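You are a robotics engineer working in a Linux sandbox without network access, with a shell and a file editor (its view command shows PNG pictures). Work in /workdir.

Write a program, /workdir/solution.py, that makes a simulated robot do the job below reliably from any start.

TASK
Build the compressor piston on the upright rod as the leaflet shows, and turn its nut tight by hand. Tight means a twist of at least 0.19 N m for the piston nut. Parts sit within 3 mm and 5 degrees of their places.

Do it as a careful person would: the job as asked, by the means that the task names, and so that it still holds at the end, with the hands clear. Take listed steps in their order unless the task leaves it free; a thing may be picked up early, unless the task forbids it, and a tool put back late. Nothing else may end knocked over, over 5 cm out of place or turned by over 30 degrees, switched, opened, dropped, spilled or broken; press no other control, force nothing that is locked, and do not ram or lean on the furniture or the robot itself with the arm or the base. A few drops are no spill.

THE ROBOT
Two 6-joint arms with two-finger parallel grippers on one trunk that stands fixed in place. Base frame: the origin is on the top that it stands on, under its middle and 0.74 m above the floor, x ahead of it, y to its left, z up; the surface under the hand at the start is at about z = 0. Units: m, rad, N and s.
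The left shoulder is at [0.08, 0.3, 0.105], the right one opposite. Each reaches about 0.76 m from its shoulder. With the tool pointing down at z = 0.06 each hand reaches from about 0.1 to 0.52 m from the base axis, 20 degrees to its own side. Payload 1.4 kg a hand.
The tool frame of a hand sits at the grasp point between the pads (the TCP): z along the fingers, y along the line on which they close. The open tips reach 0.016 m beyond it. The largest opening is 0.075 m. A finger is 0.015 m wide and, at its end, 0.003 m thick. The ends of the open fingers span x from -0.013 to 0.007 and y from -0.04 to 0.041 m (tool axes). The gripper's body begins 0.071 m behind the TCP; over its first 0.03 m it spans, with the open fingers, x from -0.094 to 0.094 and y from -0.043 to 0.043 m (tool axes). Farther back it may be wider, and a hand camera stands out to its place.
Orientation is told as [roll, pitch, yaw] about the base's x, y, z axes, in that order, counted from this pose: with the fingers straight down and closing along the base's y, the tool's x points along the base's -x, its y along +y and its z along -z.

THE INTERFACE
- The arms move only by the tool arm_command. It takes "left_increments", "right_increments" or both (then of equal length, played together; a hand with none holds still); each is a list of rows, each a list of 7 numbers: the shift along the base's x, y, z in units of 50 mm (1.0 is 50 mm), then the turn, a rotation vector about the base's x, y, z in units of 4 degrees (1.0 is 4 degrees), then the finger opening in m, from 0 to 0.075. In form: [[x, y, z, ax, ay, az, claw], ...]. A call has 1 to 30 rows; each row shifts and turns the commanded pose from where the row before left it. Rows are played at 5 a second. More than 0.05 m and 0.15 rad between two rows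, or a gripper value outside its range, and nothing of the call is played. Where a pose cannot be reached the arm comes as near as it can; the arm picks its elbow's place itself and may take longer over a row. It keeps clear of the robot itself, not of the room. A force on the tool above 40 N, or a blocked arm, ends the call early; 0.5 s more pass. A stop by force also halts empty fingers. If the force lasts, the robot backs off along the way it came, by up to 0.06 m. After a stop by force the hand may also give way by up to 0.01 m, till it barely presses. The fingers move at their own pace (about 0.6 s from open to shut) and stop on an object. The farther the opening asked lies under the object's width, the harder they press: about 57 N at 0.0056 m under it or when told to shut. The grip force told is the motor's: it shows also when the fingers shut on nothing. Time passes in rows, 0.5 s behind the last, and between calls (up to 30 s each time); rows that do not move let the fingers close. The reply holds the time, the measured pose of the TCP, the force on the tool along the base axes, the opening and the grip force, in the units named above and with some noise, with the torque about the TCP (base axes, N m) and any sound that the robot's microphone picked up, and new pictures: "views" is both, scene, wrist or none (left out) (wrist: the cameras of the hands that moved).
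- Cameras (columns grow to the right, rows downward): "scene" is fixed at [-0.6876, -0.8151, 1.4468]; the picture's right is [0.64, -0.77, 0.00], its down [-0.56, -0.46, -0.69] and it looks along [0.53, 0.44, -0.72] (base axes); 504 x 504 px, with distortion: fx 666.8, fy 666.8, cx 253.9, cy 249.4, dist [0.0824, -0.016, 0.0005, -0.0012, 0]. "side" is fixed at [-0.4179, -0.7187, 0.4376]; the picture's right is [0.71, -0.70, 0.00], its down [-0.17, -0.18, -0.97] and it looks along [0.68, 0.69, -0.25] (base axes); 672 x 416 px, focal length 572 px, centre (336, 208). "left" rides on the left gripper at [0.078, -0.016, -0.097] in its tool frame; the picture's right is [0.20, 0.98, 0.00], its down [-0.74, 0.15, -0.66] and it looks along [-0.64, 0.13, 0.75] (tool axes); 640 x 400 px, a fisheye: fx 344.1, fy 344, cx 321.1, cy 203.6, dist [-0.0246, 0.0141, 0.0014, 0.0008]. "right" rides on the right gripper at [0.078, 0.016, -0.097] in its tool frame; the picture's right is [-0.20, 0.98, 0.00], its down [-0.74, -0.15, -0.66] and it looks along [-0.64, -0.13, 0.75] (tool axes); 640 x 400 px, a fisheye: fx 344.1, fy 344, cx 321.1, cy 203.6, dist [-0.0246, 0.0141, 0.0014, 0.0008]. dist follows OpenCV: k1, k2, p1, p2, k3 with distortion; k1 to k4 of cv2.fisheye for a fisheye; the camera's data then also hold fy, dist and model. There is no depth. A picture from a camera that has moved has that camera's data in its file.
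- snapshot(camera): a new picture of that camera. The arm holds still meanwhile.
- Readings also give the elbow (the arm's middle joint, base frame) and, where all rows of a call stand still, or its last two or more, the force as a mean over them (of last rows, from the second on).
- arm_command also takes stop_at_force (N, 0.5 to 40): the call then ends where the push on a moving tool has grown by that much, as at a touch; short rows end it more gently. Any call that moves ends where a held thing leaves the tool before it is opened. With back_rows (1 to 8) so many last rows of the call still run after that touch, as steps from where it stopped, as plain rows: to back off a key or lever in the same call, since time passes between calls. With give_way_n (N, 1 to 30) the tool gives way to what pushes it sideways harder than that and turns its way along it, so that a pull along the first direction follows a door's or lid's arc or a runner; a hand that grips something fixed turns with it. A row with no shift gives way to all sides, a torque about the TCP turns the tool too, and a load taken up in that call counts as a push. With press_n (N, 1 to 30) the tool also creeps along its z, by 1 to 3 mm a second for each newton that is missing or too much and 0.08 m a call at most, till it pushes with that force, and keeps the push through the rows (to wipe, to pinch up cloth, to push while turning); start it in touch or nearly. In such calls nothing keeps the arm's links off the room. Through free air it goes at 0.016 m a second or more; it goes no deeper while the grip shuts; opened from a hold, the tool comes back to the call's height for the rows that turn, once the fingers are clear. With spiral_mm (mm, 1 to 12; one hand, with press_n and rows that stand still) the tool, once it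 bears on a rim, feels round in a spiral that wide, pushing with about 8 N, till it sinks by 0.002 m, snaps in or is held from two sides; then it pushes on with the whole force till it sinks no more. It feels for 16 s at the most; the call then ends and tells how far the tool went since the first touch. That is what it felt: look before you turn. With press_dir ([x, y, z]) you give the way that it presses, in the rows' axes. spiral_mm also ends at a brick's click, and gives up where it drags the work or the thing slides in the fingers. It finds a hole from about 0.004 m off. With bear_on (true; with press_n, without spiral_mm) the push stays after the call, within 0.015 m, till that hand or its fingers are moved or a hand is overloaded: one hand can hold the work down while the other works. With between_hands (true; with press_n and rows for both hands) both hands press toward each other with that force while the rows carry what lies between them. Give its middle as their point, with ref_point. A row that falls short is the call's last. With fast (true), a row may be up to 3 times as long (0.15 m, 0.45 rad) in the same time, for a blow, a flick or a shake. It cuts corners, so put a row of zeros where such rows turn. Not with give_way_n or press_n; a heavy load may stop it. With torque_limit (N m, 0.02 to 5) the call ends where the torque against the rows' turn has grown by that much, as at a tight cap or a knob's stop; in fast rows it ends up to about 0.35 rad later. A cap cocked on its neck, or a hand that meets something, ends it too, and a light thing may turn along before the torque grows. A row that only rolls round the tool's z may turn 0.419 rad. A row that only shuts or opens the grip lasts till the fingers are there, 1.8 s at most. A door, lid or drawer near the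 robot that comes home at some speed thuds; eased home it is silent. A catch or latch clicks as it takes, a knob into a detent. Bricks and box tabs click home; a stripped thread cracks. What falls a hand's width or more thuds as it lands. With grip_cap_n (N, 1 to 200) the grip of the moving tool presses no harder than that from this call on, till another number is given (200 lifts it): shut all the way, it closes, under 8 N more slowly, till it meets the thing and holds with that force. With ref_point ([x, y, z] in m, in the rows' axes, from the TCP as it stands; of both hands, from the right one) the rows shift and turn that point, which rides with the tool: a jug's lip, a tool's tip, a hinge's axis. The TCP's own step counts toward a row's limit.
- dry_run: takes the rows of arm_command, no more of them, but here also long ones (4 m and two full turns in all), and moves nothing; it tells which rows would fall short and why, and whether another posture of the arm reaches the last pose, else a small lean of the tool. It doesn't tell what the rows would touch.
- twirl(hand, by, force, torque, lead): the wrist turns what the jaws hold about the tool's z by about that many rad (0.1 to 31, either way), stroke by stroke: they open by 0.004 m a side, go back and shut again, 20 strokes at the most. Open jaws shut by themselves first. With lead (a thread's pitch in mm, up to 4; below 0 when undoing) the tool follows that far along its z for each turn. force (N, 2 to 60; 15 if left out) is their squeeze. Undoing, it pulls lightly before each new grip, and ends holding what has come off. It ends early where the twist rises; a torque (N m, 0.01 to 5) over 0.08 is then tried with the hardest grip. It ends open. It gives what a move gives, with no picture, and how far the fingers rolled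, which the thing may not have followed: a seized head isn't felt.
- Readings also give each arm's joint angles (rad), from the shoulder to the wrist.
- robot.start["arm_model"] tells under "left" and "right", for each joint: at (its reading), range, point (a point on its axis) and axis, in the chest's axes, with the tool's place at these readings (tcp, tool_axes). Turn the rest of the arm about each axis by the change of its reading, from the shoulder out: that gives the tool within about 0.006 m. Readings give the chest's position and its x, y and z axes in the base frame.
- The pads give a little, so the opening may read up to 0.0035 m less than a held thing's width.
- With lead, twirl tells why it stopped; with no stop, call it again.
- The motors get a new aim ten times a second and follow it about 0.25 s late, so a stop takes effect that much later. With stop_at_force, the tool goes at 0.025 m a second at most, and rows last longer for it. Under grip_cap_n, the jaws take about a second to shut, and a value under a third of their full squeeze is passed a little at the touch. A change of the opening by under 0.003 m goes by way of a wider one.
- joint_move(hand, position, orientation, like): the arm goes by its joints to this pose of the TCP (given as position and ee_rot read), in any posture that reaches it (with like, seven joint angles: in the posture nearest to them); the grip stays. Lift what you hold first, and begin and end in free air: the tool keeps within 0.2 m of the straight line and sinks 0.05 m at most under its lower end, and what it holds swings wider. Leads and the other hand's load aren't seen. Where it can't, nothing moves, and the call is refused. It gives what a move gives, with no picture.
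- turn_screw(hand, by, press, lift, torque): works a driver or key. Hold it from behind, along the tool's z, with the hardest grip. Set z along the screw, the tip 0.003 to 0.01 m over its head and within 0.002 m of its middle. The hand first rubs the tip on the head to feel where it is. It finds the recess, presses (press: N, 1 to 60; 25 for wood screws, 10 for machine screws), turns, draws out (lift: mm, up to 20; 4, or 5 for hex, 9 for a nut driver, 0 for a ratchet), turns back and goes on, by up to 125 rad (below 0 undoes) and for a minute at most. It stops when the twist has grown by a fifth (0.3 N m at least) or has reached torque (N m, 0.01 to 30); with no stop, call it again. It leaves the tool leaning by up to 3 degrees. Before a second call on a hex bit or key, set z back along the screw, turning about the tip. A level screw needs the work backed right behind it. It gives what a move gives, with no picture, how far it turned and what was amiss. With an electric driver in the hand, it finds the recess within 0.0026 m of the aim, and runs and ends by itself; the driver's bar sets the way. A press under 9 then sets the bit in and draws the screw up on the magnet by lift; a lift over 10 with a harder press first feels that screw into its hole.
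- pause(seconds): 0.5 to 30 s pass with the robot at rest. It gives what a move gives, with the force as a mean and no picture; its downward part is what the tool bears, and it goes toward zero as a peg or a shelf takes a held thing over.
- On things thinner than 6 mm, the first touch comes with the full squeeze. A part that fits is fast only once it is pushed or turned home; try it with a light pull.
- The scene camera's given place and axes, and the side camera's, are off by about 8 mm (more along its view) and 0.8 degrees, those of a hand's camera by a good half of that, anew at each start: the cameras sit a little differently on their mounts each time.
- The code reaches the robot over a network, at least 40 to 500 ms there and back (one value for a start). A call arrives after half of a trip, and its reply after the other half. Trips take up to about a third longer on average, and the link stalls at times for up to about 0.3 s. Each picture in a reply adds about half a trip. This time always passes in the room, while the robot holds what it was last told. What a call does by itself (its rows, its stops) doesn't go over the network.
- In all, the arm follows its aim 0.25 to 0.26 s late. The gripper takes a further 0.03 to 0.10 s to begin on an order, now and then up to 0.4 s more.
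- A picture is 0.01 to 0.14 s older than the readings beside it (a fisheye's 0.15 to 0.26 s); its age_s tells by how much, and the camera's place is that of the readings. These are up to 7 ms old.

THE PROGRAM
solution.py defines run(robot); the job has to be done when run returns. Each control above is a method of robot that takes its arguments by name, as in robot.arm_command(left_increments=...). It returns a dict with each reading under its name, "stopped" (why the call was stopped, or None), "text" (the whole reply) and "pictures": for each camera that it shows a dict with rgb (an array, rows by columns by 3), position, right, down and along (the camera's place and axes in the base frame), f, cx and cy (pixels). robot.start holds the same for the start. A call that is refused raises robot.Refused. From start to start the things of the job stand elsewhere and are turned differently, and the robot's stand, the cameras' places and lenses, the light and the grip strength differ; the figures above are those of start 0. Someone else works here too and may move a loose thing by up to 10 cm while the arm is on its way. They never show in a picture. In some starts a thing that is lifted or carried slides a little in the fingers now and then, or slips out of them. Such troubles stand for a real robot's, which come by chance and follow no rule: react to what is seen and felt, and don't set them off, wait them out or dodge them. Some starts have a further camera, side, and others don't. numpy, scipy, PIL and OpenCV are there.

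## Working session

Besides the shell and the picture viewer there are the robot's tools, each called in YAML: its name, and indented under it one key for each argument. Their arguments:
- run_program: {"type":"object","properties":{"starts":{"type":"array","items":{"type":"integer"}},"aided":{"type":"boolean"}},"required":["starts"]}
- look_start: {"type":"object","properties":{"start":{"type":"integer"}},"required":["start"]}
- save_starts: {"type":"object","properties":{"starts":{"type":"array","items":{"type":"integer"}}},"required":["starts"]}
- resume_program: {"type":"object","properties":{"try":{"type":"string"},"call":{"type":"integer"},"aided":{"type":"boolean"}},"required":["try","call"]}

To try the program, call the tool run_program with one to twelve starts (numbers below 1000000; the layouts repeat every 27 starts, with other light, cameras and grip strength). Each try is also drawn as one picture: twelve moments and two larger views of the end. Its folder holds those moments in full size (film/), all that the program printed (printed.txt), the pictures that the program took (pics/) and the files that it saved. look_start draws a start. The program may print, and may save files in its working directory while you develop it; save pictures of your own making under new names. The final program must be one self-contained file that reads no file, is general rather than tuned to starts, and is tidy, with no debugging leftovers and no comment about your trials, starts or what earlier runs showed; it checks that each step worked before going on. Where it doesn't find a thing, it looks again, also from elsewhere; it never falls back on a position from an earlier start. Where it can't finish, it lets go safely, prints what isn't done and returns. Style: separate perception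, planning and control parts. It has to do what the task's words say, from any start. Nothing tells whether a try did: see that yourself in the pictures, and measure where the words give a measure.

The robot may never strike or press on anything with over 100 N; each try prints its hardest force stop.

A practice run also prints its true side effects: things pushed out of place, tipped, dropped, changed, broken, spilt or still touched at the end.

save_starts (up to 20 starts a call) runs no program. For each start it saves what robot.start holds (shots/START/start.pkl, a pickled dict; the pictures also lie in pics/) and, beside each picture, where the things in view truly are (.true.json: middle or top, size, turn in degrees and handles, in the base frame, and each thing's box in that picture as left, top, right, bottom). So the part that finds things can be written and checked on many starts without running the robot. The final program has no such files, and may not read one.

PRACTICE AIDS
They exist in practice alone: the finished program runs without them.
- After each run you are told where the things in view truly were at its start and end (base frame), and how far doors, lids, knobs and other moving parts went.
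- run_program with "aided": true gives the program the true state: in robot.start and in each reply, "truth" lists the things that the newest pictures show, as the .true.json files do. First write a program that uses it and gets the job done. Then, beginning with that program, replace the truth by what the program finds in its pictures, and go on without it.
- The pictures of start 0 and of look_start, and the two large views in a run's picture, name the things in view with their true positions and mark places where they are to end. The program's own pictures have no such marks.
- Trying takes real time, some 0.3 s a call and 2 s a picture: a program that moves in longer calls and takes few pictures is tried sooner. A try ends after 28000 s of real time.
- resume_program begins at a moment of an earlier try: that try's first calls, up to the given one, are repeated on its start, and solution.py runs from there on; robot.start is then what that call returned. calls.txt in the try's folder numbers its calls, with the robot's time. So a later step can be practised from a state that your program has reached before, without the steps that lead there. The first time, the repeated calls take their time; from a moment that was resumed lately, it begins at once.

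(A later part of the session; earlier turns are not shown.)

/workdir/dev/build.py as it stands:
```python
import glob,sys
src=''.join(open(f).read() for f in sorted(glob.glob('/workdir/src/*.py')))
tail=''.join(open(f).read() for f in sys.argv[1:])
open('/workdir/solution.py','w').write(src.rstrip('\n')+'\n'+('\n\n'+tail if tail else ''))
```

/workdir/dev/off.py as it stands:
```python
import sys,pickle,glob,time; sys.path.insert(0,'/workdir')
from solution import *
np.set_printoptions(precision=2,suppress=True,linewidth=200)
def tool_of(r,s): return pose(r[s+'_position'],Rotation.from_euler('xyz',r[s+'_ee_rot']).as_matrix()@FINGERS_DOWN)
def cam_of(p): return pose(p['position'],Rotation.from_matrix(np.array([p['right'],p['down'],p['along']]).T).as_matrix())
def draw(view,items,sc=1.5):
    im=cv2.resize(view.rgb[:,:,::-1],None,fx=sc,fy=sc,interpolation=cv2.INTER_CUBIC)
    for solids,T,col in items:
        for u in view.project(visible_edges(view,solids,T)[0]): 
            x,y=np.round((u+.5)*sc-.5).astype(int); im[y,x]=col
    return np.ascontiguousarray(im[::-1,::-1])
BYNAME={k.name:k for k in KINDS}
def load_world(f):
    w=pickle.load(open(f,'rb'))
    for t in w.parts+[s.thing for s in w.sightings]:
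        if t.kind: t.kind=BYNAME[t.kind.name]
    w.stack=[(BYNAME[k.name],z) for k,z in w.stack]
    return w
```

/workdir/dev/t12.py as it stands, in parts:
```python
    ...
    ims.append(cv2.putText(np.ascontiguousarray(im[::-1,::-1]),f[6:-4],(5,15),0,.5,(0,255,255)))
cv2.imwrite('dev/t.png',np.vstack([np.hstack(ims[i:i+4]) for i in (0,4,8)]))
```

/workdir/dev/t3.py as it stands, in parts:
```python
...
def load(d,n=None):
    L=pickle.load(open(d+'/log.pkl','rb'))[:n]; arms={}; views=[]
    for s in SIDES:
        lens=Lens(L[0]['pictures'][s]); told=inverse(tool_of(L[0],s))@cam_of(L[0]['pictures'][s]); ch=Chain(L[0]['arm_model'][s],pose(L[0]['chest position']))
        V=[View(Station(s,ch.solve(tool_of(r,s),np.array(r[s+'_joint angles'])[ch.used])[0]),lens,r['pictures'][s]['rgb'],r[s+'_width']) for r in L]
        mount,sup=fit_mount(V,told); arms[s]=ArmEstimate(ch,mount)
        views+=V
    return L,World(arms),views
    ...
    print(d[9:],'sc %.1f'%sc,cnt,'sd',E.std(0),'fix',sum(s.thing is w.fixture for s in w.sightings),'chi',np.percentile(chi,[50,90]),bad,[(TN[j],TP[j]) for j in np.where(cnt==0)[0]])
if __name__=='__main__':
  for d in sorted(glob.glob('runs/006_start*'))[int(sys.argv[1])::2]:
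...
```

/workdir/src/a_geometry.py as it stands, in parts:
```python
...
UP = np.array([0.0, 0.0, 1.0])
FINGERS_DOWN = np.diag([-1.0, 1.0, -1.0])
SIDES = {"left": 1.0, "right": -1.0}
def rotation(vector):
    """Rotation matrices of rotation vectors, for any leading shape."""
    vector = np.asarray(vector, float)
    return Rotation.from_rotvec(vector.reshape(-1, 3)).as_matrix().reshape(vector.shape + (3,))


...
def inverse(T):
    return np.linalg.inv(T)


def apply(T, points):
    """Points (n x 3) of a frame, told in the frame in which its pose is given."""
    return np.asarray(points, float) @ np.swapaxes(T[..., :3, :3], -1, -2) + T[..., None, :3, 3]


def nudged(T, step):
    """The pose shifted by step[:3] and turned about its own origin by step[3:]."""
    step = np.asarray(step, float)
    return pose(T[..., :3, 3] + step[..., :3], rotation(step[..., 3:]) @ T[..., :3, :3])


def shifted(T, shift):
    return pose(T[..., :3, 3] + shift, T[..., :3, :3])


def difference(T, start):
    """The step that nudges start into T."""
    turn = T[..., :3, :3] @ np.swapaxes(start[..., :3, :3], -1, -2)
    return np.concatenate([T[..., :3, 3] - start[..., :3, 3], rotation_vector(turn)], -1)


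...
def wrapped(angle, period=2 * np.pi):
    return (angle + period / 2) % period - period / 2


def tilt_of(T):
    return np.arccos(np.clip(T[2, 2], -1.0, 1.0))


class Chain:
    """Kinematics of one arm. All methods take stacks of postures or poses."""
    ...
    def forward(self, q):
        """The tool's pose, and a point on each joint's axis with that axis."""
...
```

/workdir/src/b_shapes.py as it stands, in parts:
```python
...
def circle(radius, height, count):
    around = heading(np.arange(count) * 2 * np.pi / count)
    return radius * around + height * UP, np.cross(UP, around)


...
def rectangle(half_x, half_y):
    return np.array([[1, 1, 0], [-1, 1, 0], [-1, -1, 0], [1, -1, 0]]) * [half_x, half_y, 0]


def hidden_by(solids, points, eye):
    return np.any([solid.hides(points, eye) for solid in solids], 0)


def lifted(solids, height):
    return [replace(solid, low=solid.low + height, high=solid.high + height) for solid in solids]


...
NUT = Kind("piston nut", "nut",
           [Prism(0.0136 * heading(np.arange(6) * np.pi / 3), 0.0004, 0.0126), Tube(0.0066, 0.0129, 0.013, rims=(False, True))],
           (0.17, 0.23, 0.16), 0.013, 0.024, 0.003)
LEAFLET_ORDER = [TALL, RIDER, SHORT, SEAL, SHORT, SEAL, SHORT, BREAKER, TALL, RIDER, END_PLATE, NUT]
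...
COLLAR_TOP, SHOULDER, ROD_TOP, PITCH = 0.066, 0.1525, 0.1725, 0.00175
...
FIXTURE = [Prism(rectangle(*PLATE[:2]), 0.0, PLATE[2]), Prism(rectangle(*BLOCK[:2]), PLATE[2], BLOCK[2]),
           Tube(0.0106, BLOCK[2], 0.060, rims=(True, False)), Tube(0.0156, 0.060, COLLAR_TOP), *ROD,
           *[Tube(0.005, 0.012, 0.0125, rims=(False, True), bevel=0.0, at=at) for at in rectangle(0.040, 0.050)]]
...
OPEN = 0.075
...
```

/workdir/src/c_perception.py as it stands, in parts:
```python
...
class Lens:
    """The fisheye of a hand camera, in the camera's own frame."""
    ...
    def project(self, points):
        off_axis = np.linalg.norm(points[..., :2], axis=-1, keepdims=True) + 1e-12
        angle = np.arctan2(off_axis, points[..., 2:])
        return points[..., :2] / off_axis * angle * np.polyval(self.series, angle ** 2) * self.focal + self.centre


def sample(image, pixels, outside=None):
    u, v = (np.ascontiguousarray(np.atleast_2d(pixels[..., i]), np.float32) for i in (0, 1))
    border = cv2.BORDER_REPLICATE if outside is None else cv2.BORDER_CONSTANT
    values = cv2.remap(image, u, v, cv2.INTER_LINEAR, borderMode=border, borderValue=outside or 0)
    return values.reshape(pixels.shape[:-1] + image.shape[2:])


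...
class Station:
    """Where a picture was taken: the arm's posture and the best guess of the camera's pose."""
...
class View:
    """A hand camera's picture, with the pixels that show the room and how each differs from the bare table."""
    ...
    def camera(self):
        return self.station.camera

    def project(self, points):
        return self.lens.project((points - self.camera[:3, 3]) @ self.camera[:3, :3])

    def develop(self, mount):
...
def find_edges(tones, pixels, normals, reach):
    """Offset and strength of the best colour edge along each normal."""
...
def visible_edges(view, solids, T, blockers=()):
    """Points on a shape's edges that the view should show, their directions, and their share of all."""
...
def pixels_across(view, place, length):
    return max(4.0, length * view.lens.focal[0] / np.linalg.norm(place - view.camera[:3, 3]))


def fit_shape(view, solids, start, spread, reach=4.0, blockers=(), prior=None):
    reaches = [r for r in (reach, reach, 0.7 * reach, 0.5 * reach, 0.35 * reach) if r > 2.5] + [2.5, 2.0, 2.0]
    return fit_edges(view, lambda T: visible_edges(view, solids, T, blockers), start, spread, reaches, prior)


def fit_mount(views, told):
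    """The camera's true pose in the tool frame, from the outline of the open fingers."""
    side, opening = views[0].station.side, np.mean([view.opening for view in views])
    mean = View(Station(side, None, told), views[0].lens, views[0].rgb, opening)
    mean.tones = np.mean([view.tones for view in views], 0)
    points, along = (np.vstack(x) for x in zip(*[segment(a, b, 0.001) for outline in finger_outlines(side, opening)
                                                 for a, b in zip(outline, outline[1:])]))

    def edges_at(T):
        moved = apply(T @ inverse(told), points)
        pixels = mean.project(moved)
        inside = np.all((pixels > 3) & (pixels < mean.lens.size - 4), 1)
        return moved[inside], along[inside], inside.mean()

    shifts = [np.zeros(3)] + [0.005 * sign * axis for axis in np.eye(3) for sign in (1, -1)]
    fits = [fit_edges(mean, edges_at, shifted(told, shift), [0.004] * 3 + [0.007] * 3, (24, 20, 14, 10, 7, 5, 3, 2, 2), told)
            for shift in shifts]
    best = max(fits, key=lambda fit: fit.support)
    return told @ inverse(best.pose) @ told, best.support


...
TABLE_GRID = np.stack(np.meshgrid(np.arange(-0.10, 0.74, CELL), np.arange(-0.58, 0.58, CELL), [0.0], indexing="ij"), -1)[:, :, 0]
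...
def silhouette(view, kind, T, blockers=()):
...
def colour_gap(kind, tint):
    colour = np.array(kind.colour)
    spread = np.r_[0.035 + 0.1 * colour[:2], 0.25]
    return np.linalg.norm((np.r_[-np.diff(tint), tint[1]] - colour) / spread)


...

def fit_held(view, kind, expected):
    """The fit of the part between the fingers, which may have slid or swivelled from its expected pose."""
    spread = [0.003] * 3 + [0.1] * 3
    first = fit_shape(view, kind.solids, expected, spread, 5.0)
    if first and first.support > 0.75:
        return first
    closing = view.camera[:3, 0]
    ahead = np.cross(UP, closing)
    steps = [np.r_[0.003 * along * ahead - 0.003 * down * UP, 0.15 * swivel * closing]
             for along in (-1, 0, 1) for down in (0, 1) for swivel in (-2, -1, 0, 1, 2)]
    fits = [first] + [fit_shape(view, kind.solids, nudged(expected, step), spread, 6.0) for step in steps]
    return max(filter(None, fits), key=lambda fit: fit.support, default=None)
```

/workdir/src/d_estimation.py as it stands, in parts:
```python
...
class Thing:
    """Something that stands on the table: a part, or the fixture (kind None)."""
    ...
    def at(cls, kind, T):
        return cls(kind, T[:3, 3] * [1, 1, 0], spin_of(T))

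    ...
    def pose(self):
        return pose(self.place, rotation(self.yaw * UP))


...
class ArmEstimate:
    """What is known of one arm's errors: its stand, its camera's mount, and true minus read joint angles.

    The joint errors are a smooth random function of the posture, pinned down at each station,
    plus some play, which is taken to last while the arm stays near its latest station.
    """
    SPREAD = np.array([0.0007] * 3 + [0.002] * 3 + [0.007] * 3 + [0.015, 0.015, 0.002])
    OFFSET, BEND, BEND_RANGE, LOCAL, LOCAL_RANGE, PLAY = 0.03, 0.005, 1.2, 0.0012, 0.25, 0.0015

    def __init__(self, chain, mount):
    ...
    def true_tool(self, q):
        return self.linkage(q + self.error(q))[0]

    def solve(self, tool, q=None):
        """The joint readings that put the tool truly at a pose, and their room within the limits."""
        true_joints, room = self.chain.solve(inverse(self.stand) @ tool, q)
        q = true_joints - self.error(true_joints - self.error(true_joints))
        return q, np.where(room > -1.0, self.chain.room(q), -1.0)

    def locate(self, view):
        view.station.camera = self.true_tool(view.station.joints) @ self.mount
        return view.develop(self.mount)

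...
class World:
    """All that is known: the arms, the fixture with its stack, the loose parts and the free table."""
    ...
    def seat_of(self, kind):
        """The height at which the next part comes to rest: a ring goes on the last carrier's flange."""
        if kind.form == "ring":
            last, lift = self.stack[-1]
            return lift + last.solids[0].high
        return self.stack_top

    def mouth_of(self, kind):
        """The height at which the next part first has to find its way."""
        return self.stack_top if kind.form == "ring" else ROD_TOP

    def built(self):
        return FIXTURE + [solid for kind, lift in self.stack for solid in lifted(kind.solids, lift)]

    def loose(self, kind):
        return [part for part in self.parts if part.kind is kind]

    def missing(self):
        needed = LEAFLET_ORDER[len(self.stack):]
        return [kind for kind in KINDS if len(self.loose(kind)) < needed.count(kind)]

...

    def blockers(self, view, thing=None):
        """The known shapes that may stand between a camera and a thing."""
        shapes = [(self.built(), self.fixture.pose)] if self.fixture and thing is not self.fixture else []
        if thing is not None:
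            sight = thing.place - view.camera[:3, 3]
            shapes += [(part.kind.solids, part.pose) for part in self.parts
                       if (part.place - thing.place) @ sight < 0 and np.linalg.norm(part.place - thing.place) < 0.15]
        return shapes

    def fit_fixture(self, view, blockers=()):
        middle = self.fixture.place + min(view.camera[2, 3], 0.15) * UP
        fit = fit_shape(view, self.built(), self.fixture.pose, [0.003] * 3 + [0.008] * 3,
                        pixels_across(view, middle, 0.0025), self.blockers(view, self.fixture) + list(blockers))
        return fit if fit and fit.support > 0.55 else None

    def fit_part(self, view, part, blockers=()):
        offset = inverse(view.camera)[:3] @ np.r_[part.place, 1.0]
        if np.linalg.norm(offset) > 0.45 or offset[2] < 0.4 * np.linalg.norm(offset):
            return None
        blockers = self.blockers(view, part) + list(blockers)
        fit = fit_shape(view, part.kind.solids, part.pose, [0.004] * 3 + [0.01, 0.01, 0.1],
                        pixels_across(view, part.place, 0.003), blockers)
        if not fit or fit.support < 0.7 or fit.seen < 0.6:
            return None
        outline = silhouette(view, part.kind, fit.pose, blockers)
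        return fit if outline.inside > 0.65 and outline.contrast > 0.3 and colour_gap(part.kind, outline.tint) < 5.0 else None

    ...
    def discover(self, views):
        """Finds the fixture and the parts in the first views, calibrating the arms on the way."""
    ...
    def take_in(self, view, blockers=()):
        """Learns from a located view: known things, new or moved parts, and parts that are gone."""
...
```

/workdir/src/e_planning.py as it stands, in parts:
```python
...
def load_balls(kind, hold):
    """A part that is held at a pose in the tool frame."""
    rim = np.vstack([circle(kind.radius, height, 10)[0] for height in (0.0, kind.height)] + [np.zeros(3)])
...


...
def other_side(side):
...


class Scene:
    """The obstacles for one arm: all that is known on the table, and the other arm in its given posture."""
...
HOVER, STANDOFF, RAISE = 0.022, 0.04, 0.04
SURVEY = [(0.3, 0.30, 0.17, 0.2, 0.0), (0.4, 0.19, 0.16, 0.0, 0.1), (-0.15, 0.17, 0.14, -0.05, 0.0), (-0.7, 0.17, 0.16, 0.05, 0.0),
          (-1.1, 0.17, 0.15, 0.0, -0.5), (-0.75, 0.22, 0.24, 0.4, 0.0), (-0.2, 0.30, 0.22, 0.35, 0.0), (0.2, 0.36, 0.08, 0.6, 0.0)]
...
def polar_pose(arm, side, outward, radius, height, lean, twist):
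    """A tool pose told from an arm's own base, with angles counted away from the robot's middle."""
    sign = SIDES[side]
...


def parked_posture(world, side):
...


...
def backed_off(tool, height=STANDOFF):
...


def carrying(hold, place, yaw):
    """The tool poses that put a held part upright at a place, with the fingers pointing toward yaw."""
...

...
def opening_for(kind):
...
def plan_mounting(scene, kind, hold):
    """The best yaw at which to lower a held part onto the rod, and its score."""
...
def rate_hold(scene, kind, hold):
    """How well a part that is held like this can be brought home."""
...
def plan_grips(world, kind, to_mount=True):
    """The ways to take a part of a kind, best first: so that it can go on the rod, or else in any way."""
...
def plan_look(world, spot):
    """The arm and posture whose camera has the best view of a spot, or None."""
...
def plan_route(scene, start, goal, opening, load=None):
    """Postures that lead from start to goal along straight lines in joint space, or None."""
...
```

```bash
cd /workdir && cat > src/f_control.py <<'E'


# =============================================================================================
# Control
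# =============================================================================================

class Trouble(Exception):
    """A step did not go as planned."""


class Link:
    """The connection to the robot, and its latest reply."""
    ROWS_A_CALL = 30

    def __init__(self, robot):
        self.robot, self.reply = robot, robot.start

    def play(self, rows, views="none", **options):
        """Plays each side's rows. Tells why they ended early, or None."""
        count = len(next(iter(rows.values())))
        for first in range(0, count, self.ROWS_A_CALL):
            last = first + self.ROWS_A_CALL
            increments = {f"{side}_increments": own[first:last] for side, own in rows.items()}
            try:
                self.reply = self.robot.arm_command(**increments, views=views if last >= count else "none", **options)
            except self.robot.Refused as refusal:
                return str(refusal)
            why = self.reply["stopped"] or next((line for line in self.reply["text"].splitlines() if "out of reach" in line), None)
            if why:
                return why
        return None


class Hand:
    """One arm as the motors see it: its readings, the pose it was last told (its aim), and plain moves."""
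    STRIDE, SWING = 0.04, 0.13

    def __init__(self, link, side):
        start = link.reply
        self.link, self.side = link, side
        self.chain = Chain(start["arm_model"][side], pose(start["chest position"], np.transpose(start["chest axes"])))
        self.lens = Lens(start["pictures"][side])
        picture = start["pictures"][side]
        axes = Rotation.from_matrix(np.transpose([picture["right"], picture["down"], picture["along"]])).as_matrix()
        self.told_mount = inverse(self.read) @ pose(picture["position"], axes)
        self.aim, self.opening = self.read, OPEN

    def reading(self, name):
        return self.link.reply[f"{self.side}_{name}"]

    @property
    def read(self):
        return pose(self.reading("position"), Rotation.from_euler("xyz", self.reading("ee_rot")).as_matrix() @ FINGERS_DOWN)

    @property
    def joints(self):
        return self.chain.solve(self.read, np.array(self.reading("joint angles"))[self.chain.used])[0]

    def view(self):
        return View(Station(self.side, self.joints), self.lens, self.link.reply["pictures"][self.side]["rgb"], self.reading("width"))

    def rows_needed(self, step, pace=1.0):
        return max(1, int(np.ceil(max(np.linalg.norm(step[:3]) / self.STRIDE, np.linalg.norm(step[3:]) / self.SWING) / pace)))

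    def rows_to(self, goal, count):
        step = difference(goal, self.aim) / count
        self.aim = goal
        return [np.r_[step[:3] / 0.05, np.degrees(step[3:]) / 4, self.opening].tolist()] * count

    def play(self, goals, pace=1.0, rest=0, **options):
        """Moves the aim through poses, then rests for some rows. Tells why that ended early, or None."""
        rows = []
        for goal in goals:
            rows += self.rows_to(goal, self.rows_needed(difference(goal, self.aim), pace))
        why = self.link.play({self.side: rows + self.rows_to(self.aim, 1) * rest}, **options)
        if why:
            self.aim = self.read
        return why

    def move(self, goals, **options):
        why = self.play(goals, **options)
        if why:
            raise Trouble(f"the {self.side} arm's move ended early: {why}")

    def shift(self, step, **options):
        self.move([nudged(self.aim, step)], **options)

    def follow(self, postures):
        path = [self.joints]
        for q in postures:
            tools = self.chain.forward(np.linspace(path[-1], q, 21))[0]
            count = self.rows_needed(20 * np.abs(difference(tools[1:], tools[:-1])).max(0))
            path += list(np.linspace(path[-1], q, count + 1)[1:])
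        self.move(self.chain.forward(np.array(path[1:]))[0])

    def set_fingers(self, opening):
        self.opening = opening
        self.move([], rest=1)

    def take_picture(self):
        self.move([], rest=1, views="wrist")
        return self.view()


@dataclass
class Held:
    """A part in the fingers, with its pose in the frame of that hand's camera."""
    hand: Hand
    kind: Kind
    seen_as: np.ndarray


class Worker:
    """Moves that draw on what is known: looking, travelling, and steering the hands to true poses."""

    def __init__(self, robot):
        self.link = Link(robot)
        self.hands = {side: Hand(self.link, side) for side in SIDES}
        self.world, self.held = None, None

    def arm(self, hand):
        return self.world.arms[hand.side]

    def tool(self, hand):
        return self.arm(hand).true_tool(hand.joints)

    @property
    def hold(self):
        return self.arm(self.held.hand).mount @ self.held.seen_as

    @property
    def held_pose(self):
        return self.tool(self.held.hand) @ self.hold

    def scene(self, hand, without=None):
        return Scene(self.world, hand.side, self.hands[other_side(hand.side)].joints, without)

    # ---- Looking ----

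    def survey(self):
        """Sweeps both cameras over the table, finds the things and calibrates the arms."""
        views = {side: [hand.view()] for side, hand in self.hands.items()}
        for shape in SURVEY:
            goals = {hand: polar_pose(hand, side, *shape) for side, hand in self.hands.items()}
            count = max(hand.rows_needed(difference(goal, hand.aim)) for hand, goal in goals.items())
            rows = {hand.side: hand.rows_to(goal, count) + hand.rows_to(goal, 1) for hand, goal in goals.items()}
            if self.link.play(rows, views="wrist"):
                for hand in self.hands.values():
                    hand.aim = hand.read
                continue
            for side, hand in self.hands.items():
                views[side].append(hand.view())
        self.world = World({side: ArmEstimate(hand.chain, fit_mount(views[side], hand.told_mount)) for side, hand in self.hands.items()})
        self.world.discover(views["left"] + views["right"])

    def look(self, hand, blockers=()):
        """Takes a picture and learns from it, also how the held part sits. Gives the view and the things found."""
        view = self.arm(hand).locate(hand.take_picture())
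        if self.held and self.held.hand is hand:
            self.check_grip()
            fit = fit_held(view, self.held.kind, view.camera @ self.held.seen_as, self.world.blockers(view))
            if fit and fit.support > 0.5:
                self.held.seen_as = inverse(view.camera) @ fit.pose
            blockers = [(self.held.kind.solids, view.camera @ self.held.seen_as)]
        return view, self.world.take_in(view, blockers)

    def search(self, is_found, around):
        """Looks over the table, nearest spots first, till something is found."""
        spots = np.array([(x, y, 0.0) for x in np.arange(0.0, 0.61, 0.1) for y in np.arange(-0.45, 0.46, 0.1)])
        spots = sorted(spots, key=lambda spot: around(spot))
        while spots and not is_found():
            spot = spots.pop(0)
            plan = plan_look(self.world, spot)
            if plan is None:
                continue
            hand = self.hands[plan[0]]
            try:
                self.take_turn(hand)
                self.travel(hand, plan[1], OPEN)
                view = self.look(hand)[0]
            except Trouble as trouble:
                print(trouble)
                continue
            spots = [other for other in spots if not self.world.shows(view, other)]
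        return is_found()

    # ---- Moving ----

    def check_grip(self):
        hand, kind = self.held.hand, self.held.kind
        if abs(hand.reading("width") + 0.001 - kind.grip_width) > 0.0035:
            raise Trouble(f"the fingers do not hold the {kind.name}: they are {hand.reading('width') * 1000:.0f} mm apart")

    def travel(self, hand, goal, opening=None):
        """Goes to a posture along a clear route; an empty hand takes on the given opening."""
        if self.held and self.held.hand is hand:
            route = plan_route(self.scene(hand), hand.joints, goal, self.held.kind.grip_width, load_balls(self.held.kind, self.hold))
        else:
            hand.opening = opening
            route = plan_route(self.scene(hand), hand.joints, goal, opening)
        if route is None:
            raise Trouble(f"there is no clear way for the {hand.side} arm")
        hand.follow(route)

    def posture_for(self, hand, tool, near=None):
        q, room = self.arm(hand).solve(tool, near)
        if room < 0.0:
            raise Trouble(f"the {hand.side} arm can't reach the pose that is needed")
        return q

    def reading_for(self, hand, tool):
        return hand.chain.forward(self.posture_for(hand, tool, hand.joints))[0]

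    def park(self, hand):
        parked = parked_posture(self.world, hand.side)
        if np.abs(hand.joints - parked).max() > 0.08:
            self.travel(hand, parked, OPEN)

    def take_turn(self, hand):
        self.park(self.hands[other_side(hand.side)])

    def steer(self, hand, tool, **options):
        """Shifts the aim by what still lies between the tool and a true pose. Gives the error that is left."""
        goal = self.reading_for(hand, tool)
        hand.shift(difference(goal, hand.read), pace=0.6, **options)
        return difference(hand.read, goal)

    def settle(self, hand, tool, tolerance=0.0005):
        for _ in range(5):
            error = self.steer(hand, tool)
            if np.abs(error[:3]).max() < tolerance and np.abs(error[3:]).max() < 0.015:
                break


class Builder(Worker):
    """The job: fetches each part in the leaflet's order, puts it on the rod, and runs the nut down."""
    TRIES = 7

    def build(self):
        self.survey()
        self.search(lambda: self.world.fixture and not self.world.missing(), self.world.least_seen)
        if not self.world.fixture:
            raise Trouble("the rod was not found")
        for kind in LEAFLET_ORDER:
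            self.install(kind)

    def install(self, kind):
        for _ in range(self.TRIES):
            try:
                self.fetch(kind)
                return self.screw_on() if kind is NUT else self.put_on()
            except Trouble as trouble:
                print(f"{kind.name}: {trouble}")
                raise

    # ---- Taking a part ----

    def fetch(self, kind):
        """Ends holding a part of this kind in a way that lets it go onto the rod."""
        if not self.search(lambda: self.world.loose(kind), self.world.least_seen):
            raise Trouble("it was not found")
        grips = plan_grips(self.world, kind) or plan_grips(self.world, kind, to_mount=False)
        if not grips:
            raise Trouble("there is no way to take it")
        self.pick(grips[0])
        if rate_hold(self.scene(self.held.hand), kind, self.hold) == -np.inf:
            raise Trouble("it has to be taken in another way")

    def pick(self, grip):
        hand, part = self.hands[grip.side], grip.part
        self.take_turn(hand)
        self.travel(hand, self.posture_for(hand, backed_off(grip.pose)), opening_for(part.kind))
        self.sight_part(hand, grip)
        self.steer(hand, shifted(grip.pose, 0.012 * UP))
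        self.steer(hand, shifted(grip.pose, 0.004 * UP))
        self.sight_part(hand, grip)
        self.settle(hand, grip.pose)
        hand.set_fingers(0.0)
        self.world.parts.remove(part)
        self.held = Held(hand, part.kind, inverse(self.tool(hand) @ self.arm(hand).mount) @ part.pose)
        self.check_grip()
        hand.shift(np.r_[RAISE * UP, 0, 0, 0], pace=0.4)
        self.look(hand)

    def sight_part(self, hand, grip):
        if grip.part not in self.look(hand)[1]:
            raise Trouble("it is no longer where it was")
        if grip.part.kind is NUT:
            grip.yaw += wrapped(grip.part.yaw - grip.yaw, np.pi / 3)

    # ---- Putting a part on the rod ----

    def over_rod(self, height, yaw, aside=np.zeros(3)):
        return carrying(self.hold, self.world.fixture.place + aside + height * UP, yaw)

    def carry_over(self, yaw):
        hand = self.held.hand
        self.travel(hand, self.posture_for(hand, self.over_rod(ROD_TOP + HOVER, yaw)))
        if self.held.kind.form == "ring":
            self.look(hand)

    def line_up(self, yaw):
        """Brings the held part from above to just over the place where it has to find its way."""
        hand, mouth = self.held.hand, self.world.mouth_of(self.held.kind)
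        for height in (0.016, 0.010):
            self.steer(hand, self.over_rod(mouth + height, yaw))
        self.look(hand)
        for height in (0.007, 0.005, 0.004, 0.0035, 0.003, 0.0025):
            error = self.steer(hand, self.over_rod(mouth + height, yaw))
            if height < 0.006 and np.linalg.norm(error[:2]) < 0.0004 and np.abs(error[3:]).max() < 0.01:
                break

    def slide_down(self, yaw):
        """Lowers the held part to its seat in short steps. Tells whether it got there."""
        hand, kind = self.held.hand, self.held.kind
        seat, mouth = self.world.seat_of(kind), self.world.mouth_of(kind)
        heights = [z for z in mouth - np.array([0.002, 0.008, 0.017, 0.027, 0.04, 0.055, 0.07, 0.085, 0.1]) if z > seat + 0.002]
        last = hand.read
        for height in heights + [seat - 0.0015]:
            goal = self.reading_for(hand, self.over_rod(height, yaw))
            hand.shift(difference(goal, last), pace=0.15)
            last = goal
            if self.held_pose[2, 3] > max(height + 0.005, seat + 0.002):
                return False
        return True

    def is_seated(self, T, kind):
        offset = T[:3, 3] - self.world.fixture.place - self.world.seat_of(kind) * UP
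        return np.abs(offset).max() < 0.002 and tilt_of(T) < 0.06

    def put_on(self):
        hand, kind = self.held.hand, self.held.kind
        yaw = plan_mounting(self.scene(hand), kind, self.hold)[0]
        self.carry_over(yaw)
        for _ in range(4):
            self.line_up(yaw)
            arrived = self.slide_down(yaw)
            self.look(hand)
            if arrived and self.is_seated(self.held_pose, kind):
                break
            print(f"{kind.name}: it did not go home, so it is lifted and lined up anew")
            self.steer(hand, self.over_rod(self.world.mouth_of(kind) + 0.022, yaw))
        else:
            raise Trouble("it does not go onto the rod")
        self.let_go(OPEN)
        self.confirm(hand, kind)

    def let_go(self, opening):
        hand, self.held = self.held.hand, None
        hand.set_fingers(opening)
        hand.move([backed_off(hand.aim, 0.02), backed_off(hand.aim, 0.05)], pace=0.5)

    def confirm(self, hand, kind):
        """Checks in a picture that a part sits in its place, and notes it as built."""
        seat = self.world.seat_of(kind)
        view = self.look(hand, [(kind.solids, shifted(self.world.fixture.pose, seat * UP))])[0]
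        fit = self.world.fit_on_rod(view, kind, seat)
        if not fit or not self.is_seated(fit.pose, kind):
            raise Trouble("it does not sit in its place")
        self.world.stack.append((kind, seat))

    def screw_on(self):
        pass


def run(robot):
    builder = Builder(robot)
    try:
        builder.build()
    except Trouble as trouble:
        print(f"Not done: {trouble}")
E
python - <<'E'
p='/workdir/src/d_estimation.py'; s=open(p).read()
s=s.replace('''    def fit_part(self''','''    def fit_on_rod(self, view, kind, height, yaw=0.0):
        start = pose(self.fixture.place + height * UP, rotation(yaw * UP))
        fit = fit_shape(view, kind.solids, start, [0.001, 0.001, 0.003, 0.05, 0.05, 0.1], 5.0, self.blockers(view))
        return fit if fit and fit.support > 0.5 else None

    def fit_part(self''')
s=s.replace('''    def blockers(self''','''    def least_seen(self, spot):
        """Ranks a spot by how much of the table around it has been seen."""
        near = np.linalg.norm(TABLE_GRID - spot, axis=-1) < 0.06
        return self.bare[near].mean() + 3.0 * max(0.0, np.linalg.norm(spot - [0.28, 0.0, 0.0]) - 0.3)

    def shows(self, view, spot):
        """Whether a view would have shown a part at or near this spot."""
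        points = spot + rectangle(0.04, 0.04)
        sight = view.camera[:3, 3] - spot
        shown = sample(view.clear, view.project(points), 0.0) > 0.99
        for solids, place in self.blockers(view):
            shown &= ~hidden_by(solids, apply(inverse(place), points), inverse(place)[:3] @ view.camera[:, 3])
        return shown.all() and np.linalg.norm(sight) < min(0.4, 2.2 * sight[2])

    def blockers(self''')
open(p,'w').write(s)
p='/workdir/src/c_perception.py'; s=open(p).read()
s=s.replace("return told @ inverse(best.pose) @ told, best.support","return told @ inverse(best.pose) @ told")
s=s.replace("def fit_held(view, kind, expected):","def fit_held(view, kind, expected, blockers):").replace("fit_shape(view, kind.solids, expected, spread, 5.0)","fit_shape(view, kind.solids, expected, spread, 5.0, blockers)").replace("nudged(expected, step), spread, 6.0)","nudged(expected, step), spread, 6.0, blockers)")
open(p,'w').write(s)
E
sed -i 's/mount,sup=fit_mount/mount=fit_mount/' dev/t3.py
cat > dev/log_tail.py <<'E'
import pickle, time, traceback, builtins
np.set_printoptions(precision=1, suppress=True, linewidth=220)
_LOG, _TXT, _B = [], [], [None]
def _say(*a): _TXT.append(' '.join(str(x) for x in a))
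def print(*a): _say('!!', *a); builtins.print(str(' '.join(map(str, a)))[:110])
class _Tap:
    def __init__(s, robot): s.robot, s.start, s.Refused = robot, robot.start, robot.Refused; _LOG.append(s.slim(robot.start, {}))
    def slim(s, r, k):
        r = dict(r, args=k); r['pictures'] = {n: dict(p, rgb=cv2.imencode('.png', p['rgb'], [cv2.IMWRITE_PNG_COMPRESSION, 1])[1]) for n, p in r.get('pictures', {}).items() if n in SIDES}; return r
    def __getattr__(s, name):
        def call(**k):
            r = getattr(s.robot, name)(**k); _LOG.append(s.slim(r, k)); return r
        return call
def _state(b, hand):
    s = '#%d t%.0f %s F%s T%s w%.1f lag%s' % (len(_LOG) - 1, b.link.reply['time_s'], hand.side[0], np.array(hand.reading('force')), (np.array(hand.reading('wrist_torque')) * 100).astype(int), hand.reading('width') * 1000, difference(hand.read, hand.aim) * 1000)
    if b.held and b.world and b.world.fixture:
        T = b.held_pose
        if np.linalg.norm(T[:2, 3] - b.world.fixture.place[:2]) < 0.02: s += ' part%s tilt%s' % ((T[:3, 3] - b.world.fixture.place) * 1000, np.degrees(T[:2, 2]))
    return s
def _wrap(cls, name, after):
    f = getattr(cls, name)
    def g(*a, **k):
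        out = f(*a, **k); after(out, *a, **k); return out
    setattr(cls, name, g)
_fit_held = fit_held
def fit_held(view, kind, expected, blockers):
    f = _fit_held(view, kind, expected, blockers)
    if f: _say('   held fit sup %.2f seen %.2f moved' % (f.support, f.seen), (f.pose[:3, 3] - expected[:3, 3]) * 1000, np.degrees(f.pose[:2, 2] - expected[:2, 2]))
    else: _say('   held fit None')
    return f
_take_in = World.take_in
def _ti(w, view, blockers=()):
    before, n = view.camera.copy(), list(w.parts); out = _take_in(w, view, blockers)
    ref = before[:3, 3] + 0.125 * before[:3, 2]
    _say('   view found', len(out), 'fix' * (w.fixture in out), 'cam shift at hand', (apply(view.camera @ inverse(before), [ref])[0] - ref) * 1000,
         *['NEW %s %s' % (p.kind.name, p.place[:2] * 1000) for p in w.parts if p not in n], *['GONE %s %s' % (p.kind.name, p.place[:2] * 1000) for p in n if p not in w.parts])
    if w.fixture is not None and _SAVE: _B.append((len(_LOG) - 1, view.station.side, view.camera.copy(), w.fixture.pose, [(k.name, z) for k, z in w.stack], _B[0].held and (_B[0].held.kind.name, _B[0].held.seen_as.copy()), w.arms[view.station.side].mount, [(p.kind.name, p.pose) for p in w.parts]))
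    return out
_SAVE = True
World.take_in = _ti
_wrap(Hand, 'play', lambda out, hand, *a, **k: _say(' ', _state(_B[0], hand), 'pic' * ('views' in k), out or ''))
_wrap(World, 'fit_on_rod', lambda f, w, view, kind, h, *a: _say('   on rod', f and ('%.2f' % f.support, (f.pose[:3, 3] - w.fixture.place - h * UP) * 1000, np.degrees(f.pose[:2, 2]))))
def _before(cls, name, say):
    f = getattr(cls, name)
    def g(*a, **k):
        _say(name.upper(), say(*a, **k)); return f(*a, **k)
    setattr(cls, name, g)
_before(Builder, 'pick', lambda b, g: '%s %s at %s lean %.2f yaw %.2f score %.1f' % (g.part.kind.name, g.side, g.part.place[:2] * 1000, g.lean, g.yaw, g.score))
for _n in ('line_up', 'slide_down', 'let_go', 'carry_over', 'survey', 'search'): _before(Builder, _n, lambda *a, **k: '')
_init = Builder.__init__
def _bi(b, robot): _B[0] = b; _init(b, robot)
Builder.__init__ = _bi
_run = run
def run(robot):
    t0, c0 = time.time(), time.process_time()
    try: _run(_Tap(robot))
    except Exception: print(traceback.format_exc()[-100:]); _say(traceback.format_exc())
    b = _B[0]
    builtins.print('built', b.world and len(b.world.stack), 'sim %.0f real %.0f cpu %.0f calls %d' % (b.link.reply['time_s'], time.time() - t0, time.process_time() - c0, len(_LOG)))
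    open('dev.txt', 'w').write('\n'.join(_TXT)); pickle.dump(_LOG, open('log.pkl', 'wb')); pickle.dump(_B[1:], open('views.pkl', 'wb'))
E
python dev/build.py dev/log_tail.py; python -c "import solution"
```

```text
(no output)
```

run_program:
  starts: [0,2]
  aided: true

```text
start 0: the program ran to its end; ended at 51 s after 11 calls; force stops 0; side effects: none; picture: runs/008_start0/film.png
truly, at the start (base frame, m): tall carrier middle [0.418, 0.012, 0.01], turned -158.0 degrees; rider band middle [0.256, -0.178, 0.007], turned 163.0 degrees; short carrier middle [0.2, -0.024, 0.007], turned -172.0 degrees; sealing ring middle [0.168, 0.098, 0.004], turned 91.0 degrees; short carrier middle [0.406, -0.105, 0.007], turned 146.0 degrees; sealing ring middle [0.349, 0.096, 0.004], turned -121.0 degrees; short carrier middle [0.408, -0.235, 0.007], turned -79.0 degrees; breaker ring middle [0.394, 0.267, 0.004], turned -23.0 degrees; tall carrier middle [0.44, -0.346, 0.01], turned -171.0 degrees; rider band middle [0.089, -0.103, 0.007], turned 33.0 degrees; end plate middle [0.244, 0.16, 0.005], turned 91.0 degrees; piston nut middle [0.225, -0.311, 0.007], turned 5.0 degrees; leaflet middle [0.61, 0.054, 0.133], turned -97.0 degrees
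truly, at the end (base frame, m): tall carrier middle [0.418, 0.012, 0.01], turned -158.0 degrees; short carrier middle [0.2, -0.024, 0.007], turned -172.0 degrees; sealing ring middle [0.168, 0.098, 0.004], turned 91.0 degrees; short carrier middle [0.406, -0.105, 0.007], turned 146.0 degrees; sealing ring middle [0.349, 0.096, 0.004], turned -121.0 degrees; short carrier middle [0.408, -0.235, 0.007], turned -79.0 degrees; breaker ring middle [0.394, 0.267, 0.004], turned -23.0 degrees; tall carrier middle [0.44, -0.346, 0.01], turned -171.0 degrees; rider band middle [0.089, -0.103, 0.007], turned 33.0 degrees; end plate middle [0.244, 0.16, 0.005], turned 91.0 degrees; piston nut middle [0.225, -0.311, 0.007], turned 5.0 degrees; leaflet middle [0.61, 0.054, 0.133], turned -97.0 degrees
tall carrier: it is no longer where it was
Not done: it is no longer where it was
built 0 sim 51 real 82 cpu 50 calls 12

start 2: the program ran to its end; ended at 53 s after 11 calls; force stops 0; side effects: none; picture: runs/008_start2/film.png
truly, at the start (base frame, m): tall carrier middle [0.489, 0.119, 0.01], turned 143.0 degrees; rider band middle [0.212, 0.135, 0.007], turned -143.0 degrees; short carrier middle [0.184, -0.056, 0.007], turned -25.0 degrees; sealing ring middle [0.214, 0.236, 0.004], turned 97.0 degrees; short carrier middle [0.332, 0.374, 0.007], turned 29.0 degrees; sealing ring middle [0.297, -0.164, 0.004], turned -175.0 degrees; short carrier middle [0.432, -0.049, 0.007], turned 85.0 degrees; breaker ring middle [0.527, 0.363, 0.004], turned -78.0 degrees; tall carrier middle [0.461, -0.161, 0.01], turned 120.0 degrees; rider band middle [0.429, 0.229, 0.007], turned 145.0 degrees; end plate middle [0.303, 0.272, 0.005], turned -13.0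 degrees; piston nut middle [0.342, -0.07, 0.007], turned 73.0 degrees; leaflet middle [0.666, 0.097, 0.133], turned -92.0 degrees
truly, at the end (base frame, m): tall carrier middle [0.489, 0.119, 0.01], turned 143.0 degrees; rider band middle [0.212, 0.135, 0.007], turned -143.0 degrees; short carrier middle [0.184, -0.056, 0.007], turned -25.0 degrees; sealing ring middle [0.214, 0.236, 0.004], turned 97.0 degrees; short carrier middle [0.332, 0.374, 0.007], turned 29.0 degrees; sealing ring middle [0.297, -0.164, 0.004], turned -175.0 degrees; short carrier middle [0.432, -0.049, 0.007], turned 85.0 degrees; breaker ring middle [0.527, 0.363, 0.004], turned -78.0 degrees; tall carrier middle [0.461, -0.161, 0.01], turned 120.0 degrees; rider band middle [0.429, 0.229, 0.007], turned 145.0 degrees; end plate middle [0.303, 0.272, 0.005], turned -13.0 degrees; piston nut middle [0.342, -0.07, 0.007], turned 73.0 degrees; leaflet middle [0.666, 0.097, 0.133], turned -92.0 degrees
tall carrier: it is no longer where it was
Not done: it is no longer where it was
built 0 sim 53 real 82 cpu 49 calls 12
```

```bash
cd /workdir && cat > dev/show.py <<'E'
# show.py rundir call [call...] : draws the program's beliefs on logged pictures
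from off import *
d=sys.argv[1]; L=pickle.load(open(d+'/log.pkl','rb')); V={v[0]:v for v in pickle.load(open(d+'/views.pkl','rb'))}
def pic(i,s): p=dict(L[i]['pictures'][s]); p['rgb']=cv2.imdecode(p['rgb'],1); return p
def view_of(i):
    _,s,cam,fix,stack,held,mount,parts=V[i]; p=pic(i,s); v=View(Station(s,None,cam),Lens(p),p['rgb'],L[i][s+'_width']).develop(mount); return v
if __name__=='__main__':
    ims=[]; crop='c' in sys.argv; bare='b' in sys.argv
    for i in [int(a) for a in sys.argv[2:] if a.isdigit()]:
        _,s,cam,fix,stack,held,mount,parts=V[i]; v=view_of(i)
        items=[(FIXTURE+[x for k,z in stack for x in lifted(BYNAME[k].solids,z)],fix,(0,255,255))]+[(BYNAME[k].solids,T,(0,255,0)) for k,T in parts]
        if held: items.append((BYNAME[held[0]].solids,cam@held[1],(255,0,255)))
        im=draw(v,[] if bare else items,2.0 if crop else 1.0)
        if crop:
            c=(v.lens.size-v.lens.project(apply(inverse(mount),[[0,0,0.02]]))[0])*2; x,y=int(c[0]),int(c[1]); im=im[max(0,y-130):max(0,y-130)+380,x-200:x+200]
        ims.append(cv2.putText(np.ascontiguousarray(im),str(i),(5,18),0,.6,(0,255,255),2))
    n=4 if crop else 2
    while len(ims)%n and len(ims)>n: ims.append(ims[0]*0)
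    cv2.imwrite('dev/t.png',np.vstack([np.hstack(ims[i:i+n]) for i in range(0,len(ims),n)]))
E
cat runs/008_start0/dev.txt runs/008_start2/dev.txt; python dev/show.py runs/008_start0 11
```

```text
SURVEY 
SEARCH 
SEARCH 
PICK tall carrier right at [ 442.9 -343.7] lean 0.84 yaw -0.11 score -1.1
  #9 t49 l F[-0.2 -0.1 -0.5] T[ 0 -1 -3] w75.0 lag[ 2.2 -1.1 -2.6 -2.1  5.  -6.5]  
  #10 t50 r F[ 1.  -0.8  0.9] T[-1  3  1] w58.9 lag[ 1.6 -0.2 -0.2 -1.7  1.4 -3.8]  
  #11 t51 r F[0.1 0.4 0.4] T[1 2 4] w58.9 lag[ 1.5 -0.1 -0.4 -1.5  3.4 -3.7] pic 
   view found 0  cam shift at hand [ 0. -0.  0.]
!! tall carrier: it is no longer where it was
!! Not done: it is no longer where it wasSURVEY 
SEARCH 
SEARCH 
PICK tall carrier left at [484.1 127.8] lean 0.84 yaw -0.39 score -1.1
  #9 t49 r F[-1.   0.4 -1. ] T[-1 -2 -1] w75.1 lag[-0.6  0.1 -2.   2.1  9.8 -6. ]  
  #10 t52 l F[-1.2  0.6  0.2] T[-2 -2  2] w59.0 lag[ 0.4  2.2  3.7 -0.5 -3.6  4.7]  
  #11 t53 l F[-0.4  0.7  0.8] T[-1  1  2] w59.0 lag[ 0.1  1.2  3.7 -0.5 -3.6  2.7] pic 
   view found 1  cam shift at hand [ 0.6 -0.5 -1.1]
!! tall carrier: it is no longer where it was
!! Not done: it is no longer where it was
```

View /workdir/dev/t.png

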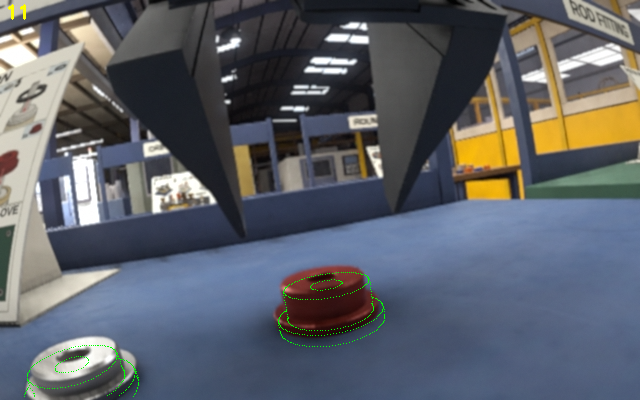

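```bash
cd /workdir && python - <<'E'
p='/workdir/src/c_perception.py'; s=open(p).read()
s=s.replace('''def fit_mount(''','''def fit_nearby(view, solids, expected, spread, reach, blockers, enough):
    """Like fit_shape, but unless the support is enough it also tries starts beside the expected pose."""
    fits = [fit_shape(view, solids, expected, spread, reach, blockers)]
    if fits[0] and fits[0].support < enough and fits[0].seen > 0.1:
        stride = 1.3 * reach * np.linalg.norm(expected[:3, 3] - view.camera[:3, 3]) / view.lens.focal[0]
        for aside in stride * circle(1.0, 0.0, 6)[0][:, [1, 0, 2]] @ view.camera[:3, :3].T:
            fits.append(fit_shape(view, solids, shifted(expected, aside), spread, reach, blockers, expected))
    return max(filter(None, fits), key=lambda fit: fit.support, default=None)


def fit_mount(''')
open(p,'w').write(s)
p='/workdir/src/d_estimation.py'; s=open(p).read()
s=s.replace('''        fit = fit_shape(view, self.built(), self.fixture.pose, [0.003] * 3 + [0.008] * 3,
                        pixels_across(view, middle, 0.0025), self.blockers(view, self.fixture) + list(blockers))''','''        fit = fit_nearby(view, self.built(), self.fixture.pose, [0.003] * 3 + [0.008] * 3,
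                         pixels_across(view, middle, 0.0025), self.blockers(view, self.fixture) + list(blockers), 0.7)''')
s=s.replace('''        fit = fit_shape(view, part.kind.solids, part.pose, [0.004] * 3 + [0.01, 0.01, 0.1],
                        pixels_across(view, part.place, 0.003), blockers)''','''        fit = fit_nearby(view, part.kind.solids, part.pose, [0.004] * 3 + [0.015, 0.015, 0.1],
                         pixels_across(view, part.place, 0.003), blockers, 0.8)''')
open(p,'w').write(s)
E
python dev/build.py dev/log_tail.py; cat > dev/t15.py <<'E'
from show import *
for i in map(int,sys.argv[2:]):
    v=view_of(i); w=World({}); w.parts=[Thing.at(BYNAME[k],T) for k,T in V[i][7]]; w.fixture=Thing.at(None,V[i][3]); w.stack=[(BYNAME[k],z) for k,z in V[i][4]]
    for p in w.parts:
        o=inverse(v.camera)[:3]@np.r_[p.place,1]
        if np.linalg.norm(o)>.35 or o[2]<.5*np.linalg.norm(o): continue
        f=fit_nearby(v,p.kind.solids,p.pose,[.004]*3+[.015,.015,.1],pixels_across(v,p.place,.003),w.blockers(v,p),.8)
        if f: s=silhouette(v,p.kind,f.pose,w.blockers(v,p)); print(i,p.kind.name,np.array([np.linalg.norm(o),f.support,f.seen,s.inside,s.around,colour_gap(p.kind,s.tint)]),(f.pose[:3,3]-p.place)*1000,np.degrees(f.pose[:2,2]),bool(w.fit_part(v,p)))
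E
cd dev; cd ..; python dev/t15.py runs/008_start0 11;python dev/t15.py runs/008_start2 11
```

```text
11 short carrier [0.15 0.57 0.75 0.99 0.24 0.71] [4.16 0.3  1.79] [-1.86 -0.74] False
11 tall carrier [0.17 0.62 1.   1.   0.12 2.38] [6.76 0.13 1.73] [-1.31  0.55] False
11 tall carrier [0.35 0.89 0.59 1.   0.05 2.06] [-0.67 -2.06  0.4 ] [-0.14  0.87] False
11 short carrier [0.24 0.78 0.97 0.96 0.14 1.05] [ 0.21 -0.42  0.05] [-0.58  0.77] True
11 tall carrier [0.16 0.72 1.   1.   0.45 1.55] [ 1.97 -2.18 -0.72] [-1.25  0.76] True
```

```bash
cd /workdir && cat > dev/zoom.py <<'E'
from show import *
def zoom(v,solids,T,blockers=(),sc=4,half=(70,50),edges=True):
    c=v.project(T[:3,3]+solids[-1].high/2*T[:3,2]); x0,y0=int(c[0])-half[0],int(c[1])-half[1]
    M=np.array([[sc,0,-x0*sc+(sc-1)/2],[0,sc,-y0*sc+(sc-1)/2]],float)
    im=cv2.warpAffine((np.clip(v.rgb/255*1.2,0,1)**.7*255).astype(np.uint8)[:,:,::-1],M,(2*half[0]*sc,2*half[1]*sc),flags=cv2.INTER_CUBIC)
    if edges:
        P,A,_=visible_edges(v,solids,T,blockers); px=v.project(P); t=v.project(P+1e-4*A)-px; n=t[:,::-1]*[-1,1]/np.linalg.norm(t,axis=1,keepdims=True); off,st=find_edges(v.tones,px,n,2.0)
        for u,o,s in zip(px,off,st): cv2.circle(im,tuple(np.round(M@np.r_[u,1]).astype(int).tolist()),1,(0,255,0) if abs(o)<1 and s>.012 else (255,0,255) if s>.012 else (255,255,0),-1)
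    return np.ascontiguousarray(im[::-1,::-1])
if __name__=='__main__':
  ims=[];raw=[]
  for i in map(int,sys.argv[2:]):
    v=view_of(i)
    for k,T in V[i][7]:
        k=BYNAME[k]
        if np.linalg.norm(T[:3,3]-v.camera[:3,3])>.2: continue
        f=fit_nearby(v,k.solids,T,[.004]*3+[.015,.015,.1],7,(),.8)
        if f: ims.append(zoom(v,k.solids,f.pose)); raw.append(zoom(v,k.solids,f.pose,edges=False))
  cv2.imwrite('dev/t.png',np.vstack([np.hstack(ims),np.hstack(raw)]))
E
python dev/zoom.py runs/008_start0 11
```

```text
(no output)
```

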